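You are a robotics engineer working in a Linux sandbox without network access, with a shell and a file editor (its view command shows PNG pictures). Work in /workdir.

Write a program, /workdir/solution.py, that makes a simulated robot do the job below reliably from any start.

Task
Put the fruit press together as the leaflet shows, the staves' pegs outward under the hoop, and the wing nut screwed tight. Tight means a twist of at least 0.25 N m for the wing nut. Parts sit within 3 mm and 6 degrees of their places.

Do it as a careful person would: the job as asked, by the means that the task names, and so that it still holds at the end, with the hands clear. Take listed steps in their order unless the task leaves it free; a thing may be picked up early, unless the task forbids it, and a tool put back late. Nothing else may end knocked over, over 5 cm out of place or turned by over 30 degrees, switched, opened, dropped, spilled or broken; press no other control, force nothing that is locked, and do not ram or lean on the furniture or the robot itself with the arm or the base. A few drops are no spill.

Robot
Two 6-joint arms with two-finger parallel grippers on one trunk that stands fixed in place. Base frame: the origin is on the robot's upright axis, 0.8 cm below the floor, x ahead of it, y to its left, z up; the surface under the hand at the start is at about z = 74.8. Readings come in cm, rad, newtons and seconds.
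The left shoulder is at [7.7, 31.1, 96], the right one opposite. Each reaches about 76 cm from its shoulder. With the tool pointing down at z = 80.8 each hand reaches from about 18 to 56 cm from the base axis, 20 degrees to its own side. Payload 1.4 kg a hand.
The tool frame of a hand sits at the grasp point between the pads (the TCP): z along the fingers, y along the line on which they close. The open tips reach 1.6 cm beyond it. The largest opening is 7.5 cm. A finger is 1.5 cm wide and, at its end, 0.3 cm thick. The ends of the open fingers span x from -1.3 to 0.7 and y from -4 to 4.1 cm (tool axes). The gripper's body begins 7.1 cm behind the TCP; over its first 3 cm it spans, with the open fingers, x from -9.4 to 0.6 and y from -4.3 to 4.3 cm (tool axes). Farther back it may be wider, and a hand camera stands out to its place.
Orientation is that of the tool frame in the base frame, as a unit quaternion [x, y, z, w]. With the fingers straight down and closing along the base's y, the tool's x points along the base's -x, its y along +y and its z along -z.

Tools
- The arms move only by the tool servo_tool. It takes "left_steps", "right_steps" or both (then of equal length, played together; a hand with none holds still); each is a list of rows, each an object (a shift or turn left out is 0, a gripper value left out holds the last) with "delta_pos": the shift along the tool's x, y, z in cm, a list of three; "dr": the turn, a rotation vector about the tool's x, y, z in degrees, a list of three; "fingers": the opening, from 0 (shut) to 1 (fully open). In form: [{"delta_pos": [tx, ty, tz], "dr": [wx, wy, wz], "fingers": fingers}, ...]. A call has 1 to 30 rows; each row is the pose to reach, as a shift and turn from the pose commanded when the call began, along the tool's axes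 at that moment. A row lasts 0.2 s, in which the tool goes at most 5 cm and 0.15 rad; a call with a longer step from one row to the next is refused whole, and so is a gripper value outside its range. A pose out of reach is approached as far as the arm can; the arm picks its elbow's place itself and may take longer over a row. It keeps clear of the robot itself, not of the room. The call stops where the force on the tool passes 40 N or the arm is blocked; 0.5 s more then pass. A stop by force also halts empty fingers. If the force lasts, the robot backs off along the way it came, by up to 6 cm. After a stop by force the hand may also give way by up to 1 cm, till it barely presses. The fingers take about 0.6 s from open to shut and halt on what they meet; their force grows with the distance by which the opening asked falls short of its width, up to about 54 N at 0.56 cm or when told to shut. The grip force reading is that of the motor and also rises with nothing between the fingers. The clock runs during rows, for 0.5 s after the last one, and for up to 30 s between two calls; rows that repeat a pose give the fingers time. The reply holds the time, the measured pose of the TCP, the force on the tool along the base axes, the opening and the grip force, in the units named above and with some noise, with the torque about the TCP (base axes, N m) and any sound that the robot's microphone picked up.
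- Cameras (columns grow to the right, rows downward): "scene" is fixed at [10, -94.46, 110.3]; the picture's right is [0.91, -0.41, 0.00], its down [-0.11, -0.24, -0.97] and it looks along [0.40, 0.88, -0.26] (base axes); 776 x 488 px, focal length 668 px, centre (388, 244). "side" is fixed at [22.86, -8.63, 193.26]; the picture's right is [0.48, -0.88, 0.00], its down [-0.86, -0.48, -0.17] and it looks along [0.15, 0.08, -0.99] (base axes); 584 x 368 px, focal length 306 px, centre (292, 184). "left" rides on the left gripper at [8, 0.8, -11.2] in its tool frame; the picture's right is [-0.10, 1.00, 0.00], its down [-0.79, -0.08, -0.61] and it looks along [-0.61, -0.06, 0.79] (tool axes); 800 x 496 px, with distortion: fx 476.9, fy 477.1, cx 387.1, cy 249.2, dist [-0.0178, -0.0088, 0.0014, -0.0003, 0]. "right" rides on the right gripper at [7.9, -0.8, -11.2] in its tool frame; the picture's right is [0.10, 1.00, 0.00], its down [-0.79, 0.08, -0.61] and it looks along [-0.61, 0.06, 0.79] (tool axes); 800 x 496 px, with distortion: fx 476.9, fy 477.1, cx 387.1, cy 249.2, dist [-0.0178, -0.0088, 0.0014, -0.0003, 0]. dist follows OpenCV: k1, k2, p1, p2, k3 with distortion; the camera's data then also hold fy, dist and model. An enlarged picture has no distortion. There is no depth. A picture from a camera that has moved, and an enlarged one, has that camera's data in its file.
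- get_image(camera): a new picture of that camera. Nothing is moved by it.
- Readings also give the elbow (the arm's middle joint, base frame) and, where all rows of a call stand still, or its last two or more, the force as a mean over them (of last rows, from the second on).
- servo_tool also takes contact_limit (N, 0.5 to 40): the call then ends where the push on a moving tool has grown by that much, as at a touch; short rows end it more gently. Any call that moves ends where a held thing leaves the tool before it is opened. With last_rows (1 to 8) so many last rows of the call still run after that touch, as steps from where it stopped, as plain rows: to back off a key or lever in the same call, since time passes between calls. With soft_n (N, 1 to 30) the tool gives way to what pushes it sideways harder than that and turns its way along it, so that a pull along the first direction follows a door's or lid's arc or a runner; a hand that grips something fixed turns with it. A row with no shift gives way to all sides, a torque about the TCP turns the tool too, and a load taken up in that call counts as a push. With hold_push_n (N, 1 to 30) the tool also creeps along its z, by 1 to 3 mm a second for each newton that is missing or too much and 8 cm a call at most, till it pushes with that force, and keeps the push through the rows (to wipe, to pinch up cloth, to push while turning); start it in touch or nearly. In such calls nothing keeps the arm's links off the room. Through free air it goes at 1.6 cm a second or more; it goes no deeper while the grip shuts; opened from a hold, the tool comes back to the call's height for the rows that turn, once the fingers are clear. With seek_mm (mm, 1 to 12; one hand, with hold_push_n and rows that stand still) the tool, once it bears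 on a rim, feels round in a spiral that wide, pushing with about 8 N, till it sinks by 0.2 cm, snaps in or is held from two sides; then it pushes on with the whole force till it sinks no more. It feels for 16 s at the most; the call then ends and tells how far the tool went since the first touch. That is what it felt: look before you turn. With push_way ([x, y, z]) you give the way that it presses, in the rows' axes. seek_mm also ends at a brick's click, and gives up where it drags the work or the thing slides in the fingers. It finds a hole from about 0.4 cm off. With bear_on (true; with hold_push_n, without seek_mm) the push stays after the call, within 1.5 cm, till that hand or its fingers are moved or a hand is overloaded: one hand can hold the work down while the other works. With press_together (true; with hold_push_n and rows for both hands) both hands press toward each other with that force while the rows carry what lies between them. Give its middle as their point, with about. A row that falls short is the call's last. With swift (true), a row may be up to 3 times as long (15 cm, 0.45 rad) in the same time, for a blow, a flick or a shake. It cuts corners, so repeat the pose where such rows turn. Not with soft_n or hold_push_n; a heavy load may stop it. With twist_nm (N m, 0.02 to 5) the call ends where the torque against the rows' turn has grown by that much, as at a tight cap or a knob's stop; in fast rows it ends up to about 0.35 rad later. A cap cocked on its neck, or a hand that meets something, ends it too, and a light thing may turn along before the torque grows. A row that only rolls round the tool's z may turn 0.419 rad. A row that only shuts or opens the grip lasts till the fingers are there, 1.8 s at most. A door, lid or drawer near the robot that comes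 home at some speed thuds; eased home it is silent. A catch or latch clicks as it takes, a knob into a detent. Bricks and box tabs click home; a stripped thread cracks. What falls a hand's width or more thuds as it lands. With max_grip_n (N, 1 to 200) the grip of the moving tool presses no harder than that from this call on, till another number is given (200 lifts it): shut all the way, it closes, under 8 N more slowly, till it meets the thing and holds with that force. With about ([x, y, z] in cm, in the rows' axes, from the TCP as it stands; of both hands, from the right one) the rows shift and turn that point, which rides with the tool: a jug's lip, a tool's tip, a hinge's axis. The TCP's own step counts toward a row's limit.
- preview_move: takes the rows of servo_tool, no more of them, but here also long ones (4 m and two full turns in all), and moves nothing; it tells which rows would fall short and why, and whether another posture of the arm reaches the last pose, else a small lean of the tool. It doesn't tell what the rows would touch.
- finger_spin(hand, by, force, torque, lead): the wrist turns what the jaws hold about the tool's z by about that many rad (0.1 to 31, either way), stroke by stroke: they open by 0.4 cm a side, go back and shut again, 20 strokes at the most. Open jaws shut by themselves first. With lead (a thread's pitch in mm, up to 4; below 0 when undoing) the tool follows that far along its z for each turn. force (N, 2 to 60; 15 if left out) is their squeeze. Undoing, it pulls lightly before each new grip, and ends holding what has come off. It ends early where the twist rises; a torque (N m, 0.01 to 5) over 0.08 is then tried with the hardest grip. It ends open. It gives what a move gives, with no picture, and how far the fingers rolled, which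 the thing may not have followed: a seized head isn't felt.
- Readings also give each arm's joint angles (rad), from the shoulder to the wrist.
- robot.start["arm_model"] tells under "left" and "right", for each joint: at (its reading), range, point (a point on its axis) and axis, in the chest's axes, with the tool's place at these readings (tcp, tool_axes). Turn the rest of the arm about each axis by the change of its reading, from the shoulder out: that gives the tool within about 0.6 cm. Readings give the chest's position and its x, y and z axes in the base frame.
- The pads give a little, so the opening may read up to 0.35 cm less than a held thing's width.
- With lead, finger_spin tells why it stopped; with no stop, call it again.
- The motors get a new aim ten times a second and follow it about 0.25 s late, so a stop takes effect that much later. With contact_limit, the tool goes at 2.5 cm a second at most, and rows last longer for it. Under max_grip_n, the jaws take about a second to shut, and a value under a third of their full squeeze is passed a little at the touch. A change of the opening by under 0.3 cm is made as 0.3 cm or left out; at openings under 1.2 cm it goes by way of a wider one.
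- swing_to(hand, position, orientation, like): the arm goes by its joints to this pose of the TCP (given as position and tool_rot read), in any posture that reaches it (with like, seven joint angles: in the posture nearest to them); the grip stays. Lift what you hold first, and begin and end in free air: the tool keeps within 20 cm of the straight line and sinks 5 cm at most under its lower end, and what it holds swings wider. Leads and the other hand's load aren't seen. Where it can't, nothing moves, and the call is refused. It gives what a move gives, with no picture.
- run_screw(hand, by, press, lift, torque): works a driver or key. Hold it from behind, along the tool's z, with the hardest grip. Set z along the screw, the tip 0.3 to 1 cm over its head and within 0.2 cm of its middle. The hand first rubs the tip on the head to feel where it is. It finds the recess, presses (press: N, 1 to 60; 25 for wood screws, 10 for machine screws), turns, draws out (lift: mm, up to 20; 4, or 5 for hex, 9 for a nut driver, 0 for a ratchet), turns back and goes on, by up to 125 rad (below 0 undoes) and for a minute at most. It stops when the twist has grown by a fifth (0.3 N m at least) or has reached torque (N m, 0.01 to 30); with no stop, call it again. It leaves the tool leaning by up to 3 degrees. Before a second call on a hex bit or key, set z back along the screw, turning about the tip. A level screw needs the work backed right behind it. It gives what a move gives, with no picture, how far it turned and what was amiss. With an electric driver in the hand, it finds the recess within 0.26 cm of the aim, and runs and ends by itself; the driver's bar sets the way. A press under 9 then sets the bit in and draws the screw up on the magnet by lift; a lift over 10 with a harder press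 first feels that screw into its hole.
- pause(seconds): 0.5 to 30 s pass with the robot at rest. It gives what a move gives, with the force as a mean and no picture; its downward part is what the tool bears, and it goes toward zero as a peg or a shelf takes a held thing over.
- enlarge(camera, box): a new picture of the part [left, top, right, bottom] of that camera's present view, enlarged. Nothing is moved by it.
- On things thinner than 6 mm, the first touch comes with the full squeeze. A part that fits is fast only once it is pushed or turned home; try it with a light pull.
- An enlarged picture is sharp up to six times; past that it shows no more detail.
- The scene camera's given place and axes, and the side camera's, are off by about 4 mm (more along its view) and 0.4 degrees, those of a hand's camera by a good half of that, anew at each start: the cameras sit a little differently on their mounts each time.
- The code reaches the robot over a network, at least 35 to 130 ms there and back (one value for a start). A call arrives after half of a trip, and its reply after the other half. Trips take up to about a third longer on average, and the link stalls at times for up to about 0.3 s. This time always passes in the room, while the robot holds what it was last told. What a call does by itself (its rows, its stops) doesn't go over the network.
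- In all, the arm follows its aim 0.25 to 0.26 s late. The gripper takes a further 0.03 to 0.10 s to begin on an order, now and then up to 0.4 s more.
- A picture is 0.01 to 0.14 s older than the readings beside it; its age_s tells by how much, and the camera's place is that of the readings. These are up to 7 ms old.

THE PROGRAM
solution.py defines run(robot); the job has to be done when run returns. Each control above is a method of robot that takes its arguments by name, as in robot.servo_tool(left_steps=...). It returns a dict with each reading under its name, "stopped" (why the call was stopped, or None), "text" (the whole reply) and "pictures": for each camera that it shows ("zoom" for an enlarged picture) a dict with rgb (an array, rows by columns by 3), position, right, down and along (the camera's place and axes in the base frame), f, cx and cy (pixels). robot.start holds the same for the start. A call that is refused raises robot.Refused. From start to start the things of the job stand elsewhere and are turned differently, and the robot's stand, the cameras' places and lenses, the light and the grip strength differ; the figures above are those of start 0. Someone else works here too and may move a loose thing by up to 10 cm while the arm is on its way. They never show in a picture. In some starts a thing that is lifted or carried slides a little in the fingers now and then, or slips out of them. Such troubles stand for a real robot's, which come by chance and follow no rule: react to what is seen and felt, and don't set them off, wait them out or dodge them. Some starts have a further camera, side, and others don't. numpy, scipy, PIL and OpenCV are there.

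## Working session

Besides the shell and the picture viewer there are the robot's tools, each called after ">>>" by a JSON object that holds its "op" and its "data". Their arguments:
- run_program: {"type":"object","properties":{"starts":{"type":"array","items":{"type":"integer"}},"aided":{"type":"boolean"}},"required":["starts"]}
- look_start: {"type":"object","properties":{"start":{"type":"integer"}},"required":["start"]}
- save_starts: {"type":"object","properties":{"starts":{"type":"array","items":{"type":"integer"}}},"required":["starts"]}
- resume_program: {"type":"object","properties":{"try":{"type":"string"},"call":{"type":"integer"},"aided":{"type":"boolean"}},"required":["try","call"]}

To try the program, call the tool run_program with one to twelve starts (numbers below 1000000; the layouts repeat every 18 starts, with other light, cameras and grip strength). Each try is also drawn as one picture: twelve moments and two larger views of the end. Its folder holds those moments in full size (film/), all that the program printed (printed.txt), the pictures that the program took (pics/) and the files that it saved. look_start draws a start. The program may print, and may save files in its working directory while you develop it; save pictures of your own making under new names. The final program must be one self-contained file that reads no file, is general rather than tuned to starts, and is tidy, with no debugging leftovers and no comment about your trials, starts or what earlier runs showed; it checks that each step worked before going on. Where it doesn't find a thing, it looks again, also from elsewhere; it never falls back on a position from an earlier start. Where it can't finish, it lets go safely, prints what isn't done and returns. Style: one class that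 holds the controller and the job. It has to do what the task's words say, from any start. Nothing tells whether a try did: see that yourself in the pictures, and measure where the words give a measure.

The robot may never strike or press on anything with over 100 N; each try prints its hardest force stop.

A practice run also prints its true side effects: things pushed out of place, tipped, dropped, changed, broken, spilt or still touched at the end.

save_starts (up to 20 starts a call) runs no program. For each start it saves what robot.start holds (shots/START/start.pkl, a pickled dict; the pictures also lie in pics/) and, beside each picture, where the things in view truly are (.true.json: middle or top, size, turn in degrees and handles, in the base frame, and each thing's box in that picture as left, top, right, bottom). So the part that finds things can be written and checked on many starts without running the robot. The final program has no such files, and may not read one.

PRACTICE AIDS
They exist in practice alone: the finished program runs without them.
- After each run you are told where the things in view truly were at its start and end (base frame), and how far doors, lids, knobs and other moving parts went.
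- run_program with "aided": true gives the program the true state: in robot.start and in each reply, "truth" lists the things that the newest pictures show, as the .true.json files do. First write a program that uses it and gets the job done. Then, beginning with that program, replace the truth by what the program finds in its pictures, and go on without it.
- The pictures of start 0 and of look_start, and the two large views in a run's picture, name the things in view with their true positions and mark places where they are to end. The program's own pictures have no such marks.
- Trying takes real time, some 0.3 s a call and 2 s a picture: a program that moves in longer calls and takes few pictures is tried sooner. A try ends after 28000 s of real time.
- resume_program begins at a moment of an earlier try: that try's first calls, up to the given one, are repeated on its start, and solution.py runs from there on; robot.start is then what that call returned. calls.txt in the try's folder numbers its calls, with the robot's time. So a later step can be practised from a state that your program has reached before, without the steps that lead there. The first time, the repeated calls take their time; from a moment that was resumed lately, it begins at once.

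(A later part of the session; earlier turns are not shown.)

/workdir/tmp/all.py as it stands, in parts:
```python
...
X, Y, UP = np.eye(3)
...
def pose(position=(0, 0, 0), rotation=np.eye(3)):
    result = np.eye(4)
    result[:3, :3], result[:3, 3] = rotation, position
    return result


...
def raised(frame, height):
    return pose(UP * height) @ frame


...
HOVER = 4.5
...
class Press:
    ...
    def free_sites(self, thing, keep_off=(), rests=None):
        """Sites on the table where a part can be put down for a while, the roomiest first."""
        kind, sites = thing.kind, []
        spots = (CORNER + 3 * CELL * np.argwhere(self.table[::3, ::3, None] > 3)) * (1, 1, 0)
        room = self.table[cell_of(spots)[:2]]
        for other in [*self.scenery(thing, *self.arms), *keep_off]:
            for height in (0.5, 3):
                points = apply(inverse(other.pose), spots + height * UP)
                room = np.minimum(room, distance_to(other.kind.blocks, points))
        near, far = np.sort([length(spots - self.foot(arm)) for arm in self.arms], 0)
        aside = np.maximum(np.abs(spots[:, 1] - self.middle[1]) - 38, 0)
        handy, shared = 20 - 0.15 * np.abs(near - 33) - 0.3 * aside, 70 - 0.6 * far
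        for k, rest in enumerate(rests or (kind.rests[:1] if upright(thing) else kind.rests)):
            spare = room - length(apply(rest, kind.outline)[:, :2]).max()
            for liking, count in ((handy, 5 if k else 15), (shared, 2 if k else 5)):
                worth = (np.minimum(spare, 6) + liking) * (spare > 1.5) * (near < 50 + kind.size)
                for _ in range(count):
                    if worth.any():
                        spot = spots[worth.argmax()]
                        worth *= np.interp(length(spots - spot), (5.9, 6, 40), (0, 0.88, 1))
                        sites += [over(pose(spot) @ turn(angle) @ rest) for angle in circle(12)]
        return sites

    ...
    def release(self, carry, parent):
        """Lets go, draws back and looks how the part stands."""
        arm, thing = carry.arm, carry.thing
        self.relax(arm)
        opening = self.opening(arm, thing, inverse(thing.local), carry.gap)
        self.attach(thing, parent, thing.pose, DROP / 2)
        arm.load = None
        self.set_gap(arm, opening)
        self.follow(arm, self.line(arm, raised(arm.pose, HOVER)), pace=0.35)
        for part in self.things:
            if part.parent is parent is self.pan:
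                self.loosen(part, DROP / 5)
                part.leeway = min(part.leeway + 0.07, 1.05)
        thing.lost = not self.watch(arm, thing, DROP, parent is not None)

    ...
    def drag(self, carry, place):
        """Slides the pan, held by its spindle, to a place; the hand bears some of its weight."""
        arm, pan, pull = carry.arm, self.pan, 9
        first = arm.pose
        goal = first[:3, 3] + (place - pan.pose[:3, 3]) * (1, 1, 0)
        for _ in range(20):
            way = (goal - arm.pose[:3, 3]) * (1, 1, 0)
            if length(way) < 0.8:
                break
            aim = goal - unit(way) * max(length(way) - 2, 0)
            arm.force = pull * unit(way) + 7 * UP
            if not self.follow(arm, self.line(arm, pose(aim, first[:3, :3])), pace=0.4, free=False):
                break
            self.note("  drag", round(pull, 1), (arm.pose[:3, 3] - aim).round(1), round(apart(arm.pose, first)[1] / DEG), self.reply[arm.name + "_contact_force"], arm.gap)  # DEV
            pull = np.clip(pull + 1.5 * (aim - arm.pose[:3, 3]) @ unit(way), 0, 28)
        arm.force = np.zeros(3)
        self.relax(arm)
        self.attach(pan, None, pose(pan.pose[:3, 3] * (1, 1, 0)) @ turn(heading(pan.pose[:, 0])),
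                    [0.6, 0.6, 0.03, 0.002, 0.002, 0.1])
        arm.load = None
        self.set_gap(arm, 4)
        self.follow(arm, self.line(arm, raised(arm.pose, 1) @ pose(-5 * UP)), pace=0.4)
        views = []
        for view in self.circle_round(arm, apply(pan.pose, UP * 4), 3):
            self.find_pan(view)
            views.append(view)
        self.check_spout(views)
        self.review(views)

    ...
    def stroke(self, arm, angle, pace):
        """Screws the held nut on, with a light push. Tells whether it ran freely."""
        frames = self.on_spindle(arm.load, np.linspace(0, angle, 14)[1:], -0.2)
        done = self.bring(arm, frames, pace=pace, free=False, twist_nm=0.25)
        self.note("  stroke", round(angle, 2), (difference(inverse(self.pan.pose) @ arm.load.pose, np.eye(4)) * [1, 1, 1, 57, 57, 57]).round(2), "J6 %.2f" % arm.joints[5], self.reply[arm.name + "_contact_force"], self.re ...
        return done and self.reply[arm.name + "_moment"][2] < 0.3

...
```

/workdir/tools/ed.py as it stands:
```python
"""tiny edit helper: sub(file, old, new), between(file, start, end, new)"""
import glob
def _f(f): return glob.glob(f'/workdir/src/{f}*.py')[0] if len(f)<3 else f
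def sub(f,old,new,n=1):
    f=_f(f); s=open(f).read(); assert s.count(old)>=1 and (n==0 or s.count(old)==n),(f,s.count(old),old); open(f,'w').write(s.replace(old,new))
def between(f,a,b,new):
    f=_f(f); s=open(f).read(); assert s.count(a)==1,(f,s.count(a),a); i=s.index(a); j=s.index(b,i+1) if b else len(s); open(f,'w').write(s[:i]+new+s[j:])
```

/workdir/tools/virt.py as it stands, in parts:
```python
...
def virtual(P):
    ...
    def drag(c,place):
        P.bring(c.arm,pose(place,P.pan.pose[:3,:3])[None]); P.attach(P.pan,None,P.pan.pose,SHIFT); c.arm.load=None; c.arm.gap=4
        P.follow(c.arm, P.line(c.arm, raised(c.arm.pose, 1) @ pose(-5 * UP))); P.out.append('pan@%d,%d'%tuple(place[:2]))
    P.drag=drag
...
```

View /workdir/tmp/a.jpg

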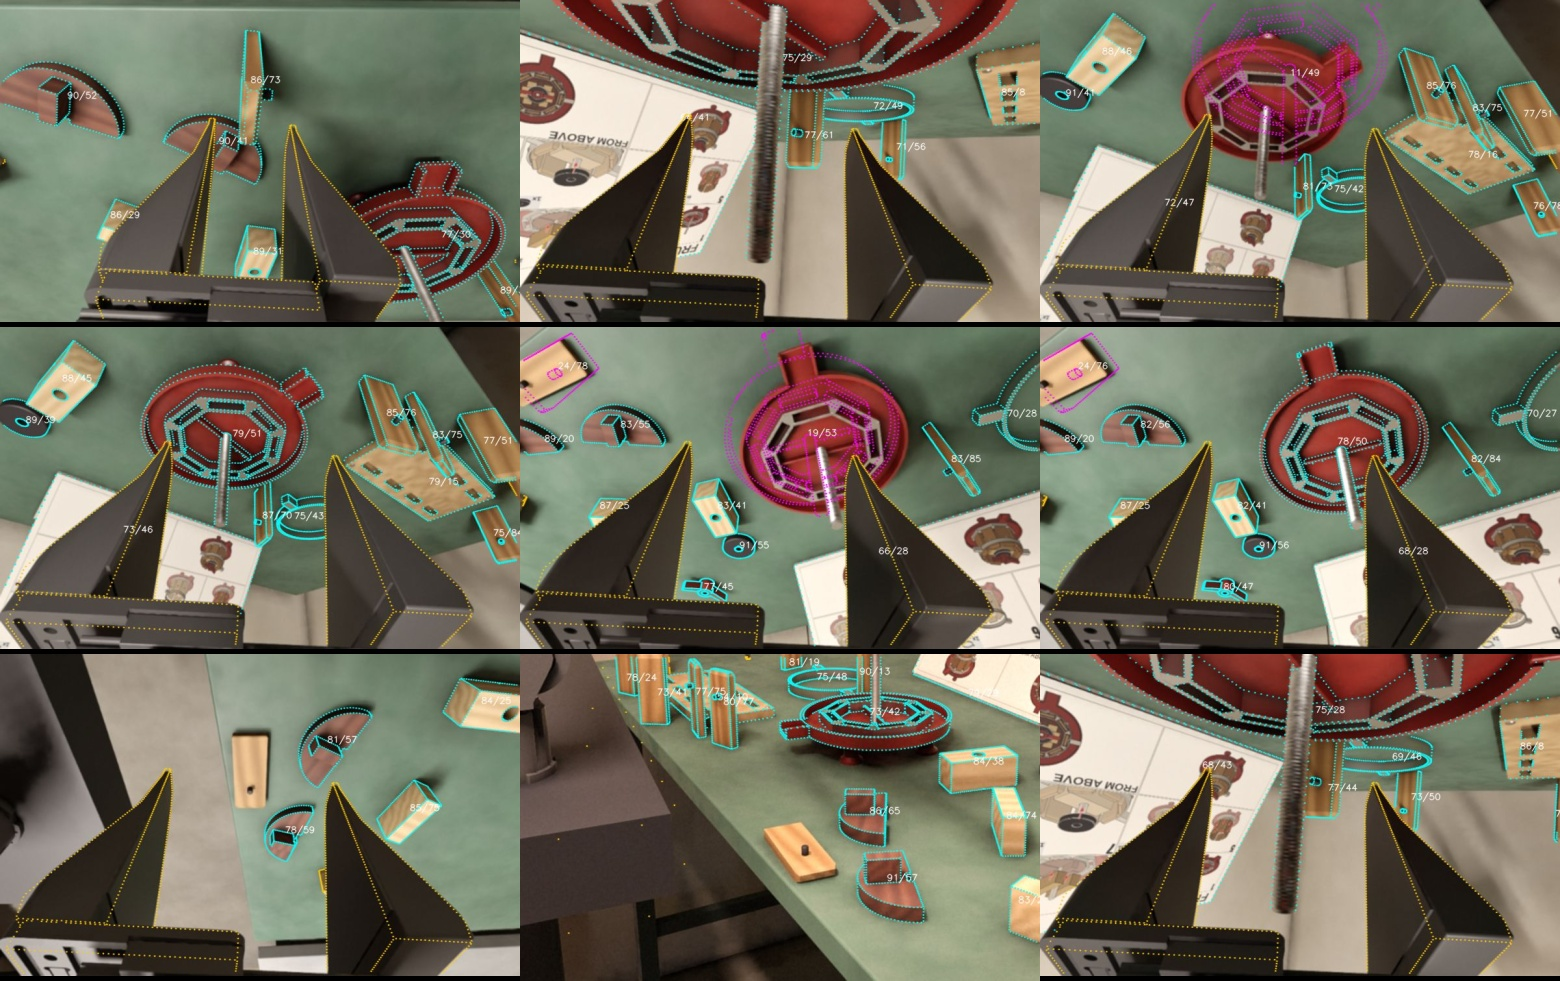

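```bash
cd /workdir && cat > tmp/e1.py <<'E'
from ed import *
sub('k','raised(arm.pose, 1) @ pose(-5 * UP)','raised(arm.pose, HOVER)')
sub('k','twist_nm=0.25','twist_nm=0.38')
sub('i','self.table[::3, ::3, None] > 3)','self.table[::3, ::3, None] > 1 + kind.size)')
E
./py tmp/e1.py; sed -i 's/raised(c.arm.pose, 1) @ pose(-5 \* UP)/raised(c.arm.pose, HOVER)/' tools/virt.py; cat src/d_vision.py
```

```text
# ---------------------------------------------------------------- pictures

# Per material: brightness, redness and blueness against the table's (logarithms), and their spread.
LOOKS = np.array([
    [[-0.20, 0.01, -0.01], [0.55, 0.05, 0.06]],
    [[-0.60, 1.18, 0.08], [0.55, 0.28, 0.08]],
    [[0.35, 0.26, 0.10], [0.55, 0.07, 0.08]],
    [[-0.70, 0.80, 0.11], [0.60, 0.40, 0.11]],
    [[-0.30, 0.18, 0.06], [0.70, 0.08, 0.08]],
    [[-0.85, 0.38, 0.02], [0.50, 0.20, 0.22]],
    [[-0.05, 0.54, -0.26], [0.60, 0.09, 0.11]],
    [[0.40, 0.41, -0.15], [0.65, 0.07, 0.08]],
    [[-0.35, 0.62, 0.02], [0.60, 0.12, 0.07]],
    [[-0.60, 0.25, 0.17], [0.55, 0.06, 0.08]],
    [[0.70, 0.28, 0.12], [0.60, 0.07, 0.08]],
    [[-0.45, 0.95, 0.08], [0.60, 0.45, 0.10]]], np.float32)
TONE_AXES = np.array([[1 / 3, 1, 0], [1 / 3, -1, -1], [1 / 3, 0, 1]], np.float32)
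GUESSES = np.vstack([np.zeros(6), np.random.default_rng(0).normal(size=(700, 6))])


def tones(colours):
    colours = colours.astype(np.float32)
    return (np.log(colours + 14) - 0.3 * np.log(280 - colours)) @ TONE_AXES


def likeness(tone, stuff):
    """How well tones, taken against the table's, suit a material, from 0 to 1."""
    odd = (tone - LOOKS[stuff, 0]) / LOOKS[stuff, 1]
    return np.square(np.square(8 / (8 + np.einsum("...i,...i", odd, odd))))


def table_tone(image):
    """The tone of the green table top in a picture, or None where too little of it shows."""
    tone = tones(image[::4, ::4]).reshape(-1, 3)
    green = -tone[:, 1] - 0.7 * tone[:, 2]
    chosen = (green > max(0.17, 0.6 * np.percentile(green, 97))) & (tone[:, 1] < 0)
    return np.median(tone[chosen], axis=0) if chosen.mean() > 0.04 else None


def camera_pose(picture):
    axes = np.array([picture[key] for key in ("right", "down", "along")], float).T
    return pose(picture["position"], Rotation.from_matrix(axes).as_matrix())


def make_view(picture):
    """A picture, a little smoothed and without distortion."""
    image = np.ascontiguousarray(picture["rgb"])
    f, centre = picture["f"], np.array([picture["cx"], picture["cy"]]) - 0.5
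    if picture.get("dist") is not None:
        lens = np.array([[f, 0, centre[0]], [0, picture.get("fy", f), centre[1]], [0, 0, 1]])
        ideal = np.array([[f, 0, centre[0]], [0, f, centre[1]], [0, 0, 1]])
        maps = cv2.initUndistortRectifyMap(lens, np.array(picture["dist"], float), None, ideal,
                                           image.shape[1::-1], cv2.CV_32FC1)
        image = cv2.remap(image, *maps, cv2.INTER_CUBIC, borderMode=cv2.BORDER_REPLICATE)
    return SimpleNamespace(image=cv2.GaussianBlur(image, (0, 0), 0.7), f=f, centre=centre,
                           size=np.array(image.shape[1::-1]))


def altered(thing, **changes):
    return SimpleNamespace(**{**vars(thing), **changes})


def project(view, points):
    """Pixels and depths of points."""
    local = (points - view.pose[:3, 3]) @ view.pose[:3, :3]
    return view.centre + view.f * local[..., :2] / np.maximum(local[..., 2:], 0.1), local[..., 2]


def inside(view, pixels, margin=0):
    return ((pixels >= margin) & (pixels <= view.size - 1 - margin)).all(-1)


def pick_pixels(image, pixels):
    columns = np.clip(np.rint(pixels[..., 0]), 0, image.shape[1] - 1).astype(int)
    rows = np.clip(np.rint(pixels[..., 1]), 0, image.shape[0] - 1).astype(int)
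    return image[rows, columns]


def on_level(view, pixels, height):
    """Where the rays through pixels meet a level plane."""
    flat = (np.asarray(pixels, float) - view.centre) / view.f
    rays = np.concatenate([flat, np.ones_like(flat[..., :1])], -1) @ view.pose[:3, :3].T
    return view.pose[:3, 3] + rays * (height - view.pose[2, 3]) / np.minimum(rays[..., 2:], -1e-3)


def cropped(view, thing):
    """The part of a view, and of its drawing, around a thing."""
    pixels = project(view, apply(thing.pose, thing.kind.outline))[0]
    low = np.clip(pixels.min(0) - 30, 0, view.size - 10).astype(int)
    high = np.clip(pixels.max(0) + 30, low + 10, view.size).astype(int)
    window, drawing = np.s_[low[1]:high[1], low[0]:high[0]], view.drawing
    return altered(view, image=view.image[window], centre=view.centre - low, size=high - low,
                   drawing=altered(drawing, nearness=drawing.nearness[window],
                                   face_at=drawing.face_at[window]))


def blank(view):
    return SimpleNamespace(nearness=np.full(view.size[::-1], 1e-3, np.float32), owners=[0],
                           face_at=np.zeros(view.size[::-1], np.int16), stuffs=[TABLE], normals=[UP])


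def render(view, things, under):
    """Adds things to a drawing: per pixel the nearness (1 / depth) and face, per face what it is."""
    nearness, face_at = under.nearness.copy(), under.face_at.copy()
    columns, rows = ((np.arange(n) - c).astype(np.float32) for n, c in zip(view.size, view.centre))
    owners, stuffs, normals, first = [under.owners], [under.stuffs], [under.normals], len(under.owners)
    for thing in things:
        shape = thing.kind.shape
        pixels, depths = project(view, apply(thing.pose, shape.corners))
        if depths.max() < 1 or (pixels.max(0) < 0).any() or (pixels.min(0) > view.size).any():
            continue
        frame = inverse(view.pose) @ thing.pose
        outward = shape.normals @ frame[:3, :3].T
        offsets = (outward * apply(frame, shape.anchors)).sum(1)
        for k in np.flatnonzero(offsets < -1e-3):
            outline, depth = pixels[shape.faces[k]], depths[shape.faces[k]].tolist()
            left, top = np.maximum(outline.min(0), 0).astype(int)
            right, bottom = np.minimum(outline.max(0) + 2, view.size).astype(int)
            if left >= right or top >= bottom or min(depth) < 2:
                continue
            mask = np.zeros((bottom - top, right - left), np.uint8)
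            cv2.fillPoly(mask, [np.rint((outline - (left, top)) * 16).astype(np.int32)], 1, shift=4)
            a, b, c = (outward[k] / offsets[k] / (view.f, view.f, 1)).tolist()
            plane = np.clip(a * columns[left:right] + c + b * rows[top:bottom, None],
                            1 / max(depth), 1 / min(depth))
            window = np.s_[top:bottom, left:right]
            front = mask.view(bool) & (plane > nearness[window])
            np.copyto(nearness[window], plane, where=front)
            face_at[window][front] = first + k
        owners.append([id(thing)] * len(shape.faces))
        stuffs.append(shape.stuffs)
        normals.append(shape.normals @ thing.pose[:3, :3].T)
        first += len(shape.faces)
    return SimpleNamespace(nearness=nearness, face_at=face_at, owners=np.concatenate(owners),
                           stuffs=np.concatenate(stuffs), normals=np.concatenate(normals))


def visible_edges(view, drawing, thing):
    """The edge points of a thing that should show, with the materials on either side."""
    shape = thing.kind.shape
    eye = apply(inverse(thing.pose), view.pose[:3, 3])
    front = np.einsum("nij,nj->ni", shape.sides, eye - shape.points) > 0
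    sharp = (shape.sides[:, 0] * shape.sides[:, 1]).sum(1) < 0.6
    chosen = np.flatnonzero((front[:, 0] != front[:, 1]) | (sharp & front.all(1)))
    points = shape.points[chosen]
    pixels, depths = project(view, apply(thing.pose, points))
    run = project(view, apply(thing.pose, points + 0.01 * shape.ways[chosen]))[0] - pixels
    across = unit(run[:, ::-1] * (1, -1))
    keep = inside(view, pixels, 4) & (depths > 2) & (length(run) * depths / view.f > 0.002)
    beside = pixels[:, None] + np.array([-1.6, 1.6, -4, 4])[:, None] * across[:, None]
    faces = pick_pixels(drawing.face_at, beside)
    gaps = 1 / pick_pixels(drawing.nearness, beside) - depths[:, None]
    own = drawing.owners[faces] == id(thing)
    keep &= (gaps[:, :2].max(1) > -0.05 - 2 * depths / view.f) & own[:, :2].any(1)
    keep &= ~(~own & (gaps < -0.6)).any(1)
    stuffs, normals = drawing.stuffs[faces[:, :2]], drawing.normals[faces[:, :2]]
    keep &= (stuffs[:, 0] != stuffs[:, 1]) | ((normals[:, 0] * normals[:, 1]).sum(1) < 0.85)
    return SimpleNamespace(points=points[keep], across=across[keep], stuffs=stuffs[keep],
                           index=chosen[keep],  # DEV
                           own=own[keep, :2], share=keep.sum() / max(len(keep), 1))


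def find_steps(view, edges, pixels, reach):
    """Across each edge point, within reach pixels: where the colour steps, and how aptly."""
    offsets = np.arange(-reach - 3, reach + 4)
    line = pixels[:, None] + offsets[:, None] * edges.across[:, None]
    along = (edges.across[:, ::-1] * (1, -1))[:, None]
    values = sum(cv2.remap(view.image, (line + k * along).astype(np.float32), None, cv2.INTER_LINEAR,
                           borderMode=cv2.BORDER_REPLICATE) / np.float32(3) for k in (-1.5, 0, 1.5))
    tone, slope = tones(values) - view.table, length(values[:, 2:] - values[:, :-2])
    before, here, after = slope[:, 1:-3], slope[:, 2:-2], slope[:, 3:-1]
    contrast = here / (length(values[:, 3:-3]) + 40)
    vague = 0.1 + 0.4 * np.clip(np.abs(tone[..., 0] + 0.05) / 0.6 - 1.1, 0, 1)
    suits = [np.maximum(likeness(tone[:, window], edges.stuffs[:, [side]]) ** 0.6,
                        vague[:, window] + 0.17 * ~edges.own[:, [side]])
             for side, window in enumerate((np.s_[1:-5], np.s_[5:-1]))]
    worth = contrast ** 2 / (contrast ** 2 + 0.08 ** 2) * np.minimum(suits[0] * suits[1] * 2, 1)
    shift = 0.5 * (after - before) / np.maximum(2 * here - before - after, 1e-3)
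    return offsets[3:-3] + np.clip(shift, -0.5, 0.5), worth * ((here >= before) & (here > after))


def fit_edges(view, frame, edges, doubt):
    """Fits the edges of a thing at frame, whose place against the camera has covariance doubt.

    Gives the step that the thing should take, what the picture alone says of it (an information
    matrix and vector), and the share of the edges that were found.
    """
    points = apply(frame, edges.points)
    pixels, depths = project(view, points)
    inward = -((pixels - view.centre) * edges.across).sum(1)
    push = (np.c_[view.f * edges.across, inward] / depths[:, None]) @ view.pose[:3, :3].T
    slopes = np.c_[push, np.cross(points - frame[:3, 3], push)]
    grain = max(1.0, 0.035 * view.f / depths.mean())
    unsure = np.percentile(np.sqrt(((slopes @ doubt) * slopes).sum(1)), 90)
    reach = int(min(2.5 * unsure + 3 * grain + 1, 60))
    places, worth = find_steps(view, edges, pixels, reach)
    root, trust, step = np.linalg.cholesky(doubt), inverse(doubt), np.zeros(6)
    some, scale = np.arange(0, len(points), len(points) // 200 + 1), 1.2
    while scale * unsure > 1.5 * grain:
        blur = max(grain, scale * unsure / 4)
        field = ndimage.gaussian_filter1d(worth[some], blur, axis=1, mode="constant") * 2.5 * blur
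        field = np.pad(field / (field + 0.5), ((0, 0), (1, 1)))
        tries = step + scale * GUESSES @ root.T
        cells = np.clip(tries @ slopes[some].T + reach + 1.5, 0, 2 * reach + 2).astype(int)
        merit = field[np.arange(len(some)), cells].mean(1) - 0.003 * ((tries @ trust) * tries).sum(1)
        step, scale = tries[merit.argmax()], scale * 0.6
    for blur in np.array([2, 1.5, 1.2, 1, 1]) * grain:
        belief = worth * np.exp(-0.5 * ((places - (slopes @ step)[:, None]) / blur) ** 2)
        found = 1.25 * belief.max(1) / (belief.max(1) + 0.25)
        weighted = slopes.T * found / blur ** 2 / max(3, found.sum() / 80)
        information = weighted @ slopes
        pull = weighted @ places[np.arange(len(points)), belief.argmax(1)]
        step = np.linalg.solve(information + trust, pull)
    plain = np.where(edges.stuffs[:, 0] == edges.stuffs[:, 1], 0.25, 1)
    peg = (found - 0.4) @ (edges.own & (edges.stuffs == PEG)).any(1) / 20
    return SimpleNamespace(step=step, information=information, pull=pull, peg=peg,
                           found=found, miss=places[np.arange(len(points)), belief.argmax(1)], slopes=slopes,  # DEV
                           support=np.average(found, weights=plain), weight=edges.share * plain.mean())


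def in_sight(view, points):
    """The pixels of points, and which of them nothing in the view's drawing hides."""
    pixels, depths = project(view, points)
    shown = inside(view, pixels) & (depths > 3)
    shown[shown] = pick_pixels(view.drawing.nearness, pixels[shown]) * depths[shown] < 1
    return pixels, shown


def evidence(view, stuff):
    """At half size: how much a view speaks for a material, not the table or what is drawn."""
    tone = tones(view.image[::2, ::2]) - view.table
    drawn = view.drawing.stuffs[view.drawing.face_at[::2, ::2]]
    suits, known = likeness(tone, stuff), np.maximum(likeness(tone, TABLE), likeness(tone, drawn))
    return (suits - known) / (suits + known + 0.05)


# ---------------------------------------------------------------- searching

CELL = 0.6
CORNER, CELLS = np.array([12, -72, 0.3]), np.array([132, 240, 26])
SPOTS = CORNER + CELL * np.moveaxis(np.indices((*CELLS[:2], 1)), 0, -1)[:, :, 0]
ANYHOW = [pose((0, 0, np.nan), matrix) for matrix in Rotation.random(1200, 0).as_matrix()]


def cell_of(points):
    cells = np.clip(np.rint((points - CORNER) / CELL), 0, CELLS - 1).astype(np.int32)
    return tuple(np.moveaxis(cells, -1, 0))


def table_top(views):
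    """For each column of cells, how far it is inside the table's edges."""
    green = np.zeros(CELLS[:2], bool)
    for view in views:
        pixels, shown = in_sight(view, SPOTS)
        green |= shown & (likeness(tones(pick_pixels(view.image, pixels)) - view.table, TABLE) > 0.4)
    patches = ndimage.label(ndimage.binary_opening(green, iterations=6))[0]
    areas = np.bincount(patches.ravel(), patches.ravel() > 0)
    outline = cv2.convexHull(np.argwhere(areas[patches.T] > 0.05 * areas.max()))
    top = cv2.fillConvexPoly(np.zeros(green.shape, np.uint8), outline, 1)
    return CELL * (ndimage.distance_transform_edt(top) - ndimage.distance_transform_edt(1 - top))


def volume_of(stuff, views, region, top):
    """How much the views speak for a material in each cell over a region, up to a height."""
    points = CORNER + CELL * np.argwhere(region[..., None] & (np.arange(CELLS[2]) * CELL < top + 1))
    votes, counts = np.zeros((2, len(points)))
    for view in views:
        pixels, shown = in_sight(view, points)
        if not shown.any():
            continue
        slop = 0.15 * view.f / np.median(length(points[shown][::20] - view.pose[:3, 3]))
        picture = cv2.dilate(evidence(view, stuff), None, iterations=int(slop + 0.5))
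        vote = pick_pixels(picture, pixels[shown] / 2)
        votes[shown] += np.minimum(vote, 2 * vote)
        counts += shown
        open_ = votes > -4.5
        points, votes, counts = points[open_], votes[open_], counts[open_]
    volume = np.full(CELLS, -1, np.float32)
    volume[cell_of(points)] = np.maximum(votes / (counts + 0.5), -1)
    return volume


def guesses_for(kind, volume, stances, count):
    """The poses at which a kind suits a volume best. A stance at height nan may be at any."""
    some = spread_out(kind.outline, kind.size / 3.5 if kind.mass else 2)
    outline, outward, found = kind.outline[some], kind.outward[some], []
    good = np.argwhere(volume > max(volume.max() - 0.8, -0.5))
    good = CORNER + CELL * good[np.argsort(-volume[tuple(good.T)])]
    for stance in stances:
        inner, outer = ((outline + k * outward) @ stance[:3, :3].T for k in (-0.3, 1.4))
        seeds = good - inner[np.abs(inner[:, 2] - 1).argmin()]
        if np.isnan(stance[2, 3]):
            seeds = seeds[:600:2]
        else:
            seeds = seeds[np.abs(seeds[:, 2] - stance[2, 3]) <= CELL / 2][:3000]
            seeds[:, 2] = stance[2, 3]
            inner, outer = (points[np.abs(points[:, 2] + stance[2, 3] - 7) < 8]
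                            for points in (inner, outer))
        scores = volume[cell_of(seeds[:, None] + inner[:8])].mean(1)
        seeds = seeds[np.argsort(-scores)[:60 + len(seeds) // 3]]
        scores = volume[cell_of(seeds[:, None] + inner)].mean(1) \
            - 0.6 * volume[cell_of(seeds[:, None] + outer)].mean(1)
        for _ in range(min(count, len(seeds))):
            found.append((scores.max(), pose(seeds[scores.argmax()], stance[:3, :3])))
            scores[length(seeds - seeds[scores.argmax()]) < 1.5] = -9
    guesses = []
    for score, frame in sorted(found, key=lambda pair: -pair[0]):
        if score < 0.1 or len(guesses) == count:
            break
        distance, angle = apart(np.reshape(guesses, (-1, 1, 4, 4)), frame @ kind.twins)
        if (distance[:, 0] < 2).sum() < 3 and not ((distance < 2) & (angle < 0.6)).any():
            guesses.append(frame)
    return guesses


def best_views(thing, views, count):
    """The views that show most of a thing."""
    def worth(view):
        share = in_sight(view, apply(thing.pose, thing.kind.outline))[1].mean()
        return (share - 0.15) * min(view.f / apart(view.pose, thing.pose)[0], 12)
    return [view for view in sorted(views, key=worth)[:-count - 1:-1] if worth(view) > 0]


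def try_out(kind, frame, views, spread):
    """Fits a guess to views. Its merit grows with all that the views confirm of it."""
    guess = SimpleNamespace(kind=kind, pose=frame, merit=-1.0, support=0.0)
    wobble = np.diag([0.2] * 3 + [0.005] * 3) ** 2
    for scale in (1, 0.6, 0.3):
        doubt, results = spread @ spread.T * scale ** 2, [(0, 1e-3, 0)]
        for view in (cropped(view, guess) for view in views):
            drawing = render(view, [guess], view.drawing)
            edges = visible_edges(view, drawing, guess)
            if len(edges.points) > 20:
                fit = fit_edges(view, guess.pose, edges, doubt + wobble)
                gain = doubt @ inverse(np.eye(6) + fit.information @ (doubt + wobble))
                guess.pose = nudged(guess.pose, gain @ fit.pull)
                doubt = doubt - gain @ fit.information @ doubt
                covered = drawing.face_at[::2, ::2] >= len(view.drawing.owners)
                colour = evidence(view, kind.stuff)[covered].sum() / (covered.sum() + 1)
                results.append((fit.support + 0.3 * min(colour - 0.3, 0), fit.weight, fit.peg))
        supports, weights, pegs = np.transpose(results)
        guess.peg = pegs @ (supports > FOUND)
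        guess.pegs = pegs[1:] * (supports[1:] > FOUND)  # DEV
        guess.support, guess.merit = np.average(supports, weights=weights), (supports - 0.35) @ weights
        if guess.support < 0.5 - 0.2 * scale:
            break
    return guess


def try_around(kind, frame, views, spread):
    """The best of some fits that begin around a frame."""
    return max((try_out(kind, nudged(frame, spread @ step), views, 0.6 * spread)
                for step in GUESSES[:12]), key=lambda guess: guess.merit)


def overlaps(thing, other):
    """Tells whether a thing would lie in another one. The fixed things have hollows."""
    points = apply(inverse(other.pose) @ thing.pose, thing.kind.outline - 0.4 * thing.kind.outward)
    return (distance_to(other.kind.blocks, points) < 0).mean() > (0.02 if other.kind.mass else 0.3)


def turned_round(rests, size):
    return [turn(angle) @ rest for rest in rests for angle in circle(int(5 * min(size, 18)))]
```

```bash
cd /workdir && ls && wc -l src/* && ls runs | tail -5 && cat build res lg virt_all virt_rand
```

```text
build
exp
lg
old
pics
py
res
runs
shots
solution.py
src
start0
tmp
tools
virt_all
virt_rand
   116 src/a_head.py
    95 src/b_mesh.py
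   155 src/c_parts.py
   365 src/d_vision.py
   305 src/e_arm.py
   220 src/f_state.py
   194 src/g_motion.py
   229 src/h_find.py
   105 src/i_plan.py
   272 src/j_hands.py
   292 src/k_job.py
     3 src/z_run.py
  2351 total
027_start89
028_start92
028_start93
029_start94
029_start95
#!/usr/bin/env python3
"""build [final | exp/file.py]"""
import sys,glob
s=''.join(open(f).read() for f in sorted(glob.glob('/workdir/src/*.py')))
if sys.argv[1:]==['final']: s=''.join(l for l in s.splitlines(True) if not l.rstrip().endswith('# DEV'))
else: s+=open('/workdir/tools/devtail.py').read()+''.join(open(f).read() for f in sys.argv[1:])
compile(s,'solution.py','exec'); open('/workdir/solution.py','w').write(s); print(s.count('\n'),'lines')
#!/bin/bash
# res folder n [exp]  |  res  (normal)
if [ -z "$1" ]; then : > /workdir/tmp/resume.txt; /workdir/build; else echo "RESUME $1 $2" > /workdir/tmp/resume.txt; /workdir/build ${3:-exp/r1.py}; fi
#!/bin/bash
grep -v "follow \|route \|guess \|settle \|fingers \|watch \|gripped \|fits \|turn st\|CHECKPOINT over" /workdir/runs/$1/log.txt | cut -c1-${2:-170}
#!/bin/bash
F=($(ls /workdir/tmp/fd_*.pkl | sed 's/.*fd_//; s/.pkl//')); n=$((${#F[@]}/2))
./py exp/t_virt.py ${F[@]:0:$n} > tmp/o1.txt 2>&1 & ./py exp/t_virt.py ${F[@]:$n} > tmp/o2.txt 2>&1; wait; cat tmp/o1.txt tmp/o2.txt | cut -c1-420
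#!/bin/bash
./py exp/t_virt.py $(seq $1 2 $2) > tmp/o1.txt 2>&1 & ./py exp/t_virt.py $(seq $(($1+1)) 2 $2) > tmp/o2.txt 2>&1; wait
cat tmp/o1.txt tmp/o2.txt | python3 -c "
import sys,re,itertools
for l in sys.stdin:
    w=l.split(); n=sum(bool(re.fullmatch(r'[LR][a-z]{2}-?\d+(/.*)?',x)) for x in w)
    o=[x if x!='NUDGED' else 'N'+next((y[1:3] for y in w[i:] if re.match('[LR][a-z]{2}',y)),'') for i,x in enumerate(w) if not re.fullmatch(r'[LR][a-z]{2}-?\d+(/.*)?',x)]
    print(n,' '.join(k+('*%d'%c if (c:=len(list(g)))>1 else '') for k,g in itertools.groupby(o))[:230], l[l.index('STUCK'):].strip() if 'STUCK' in l else '')
"
```

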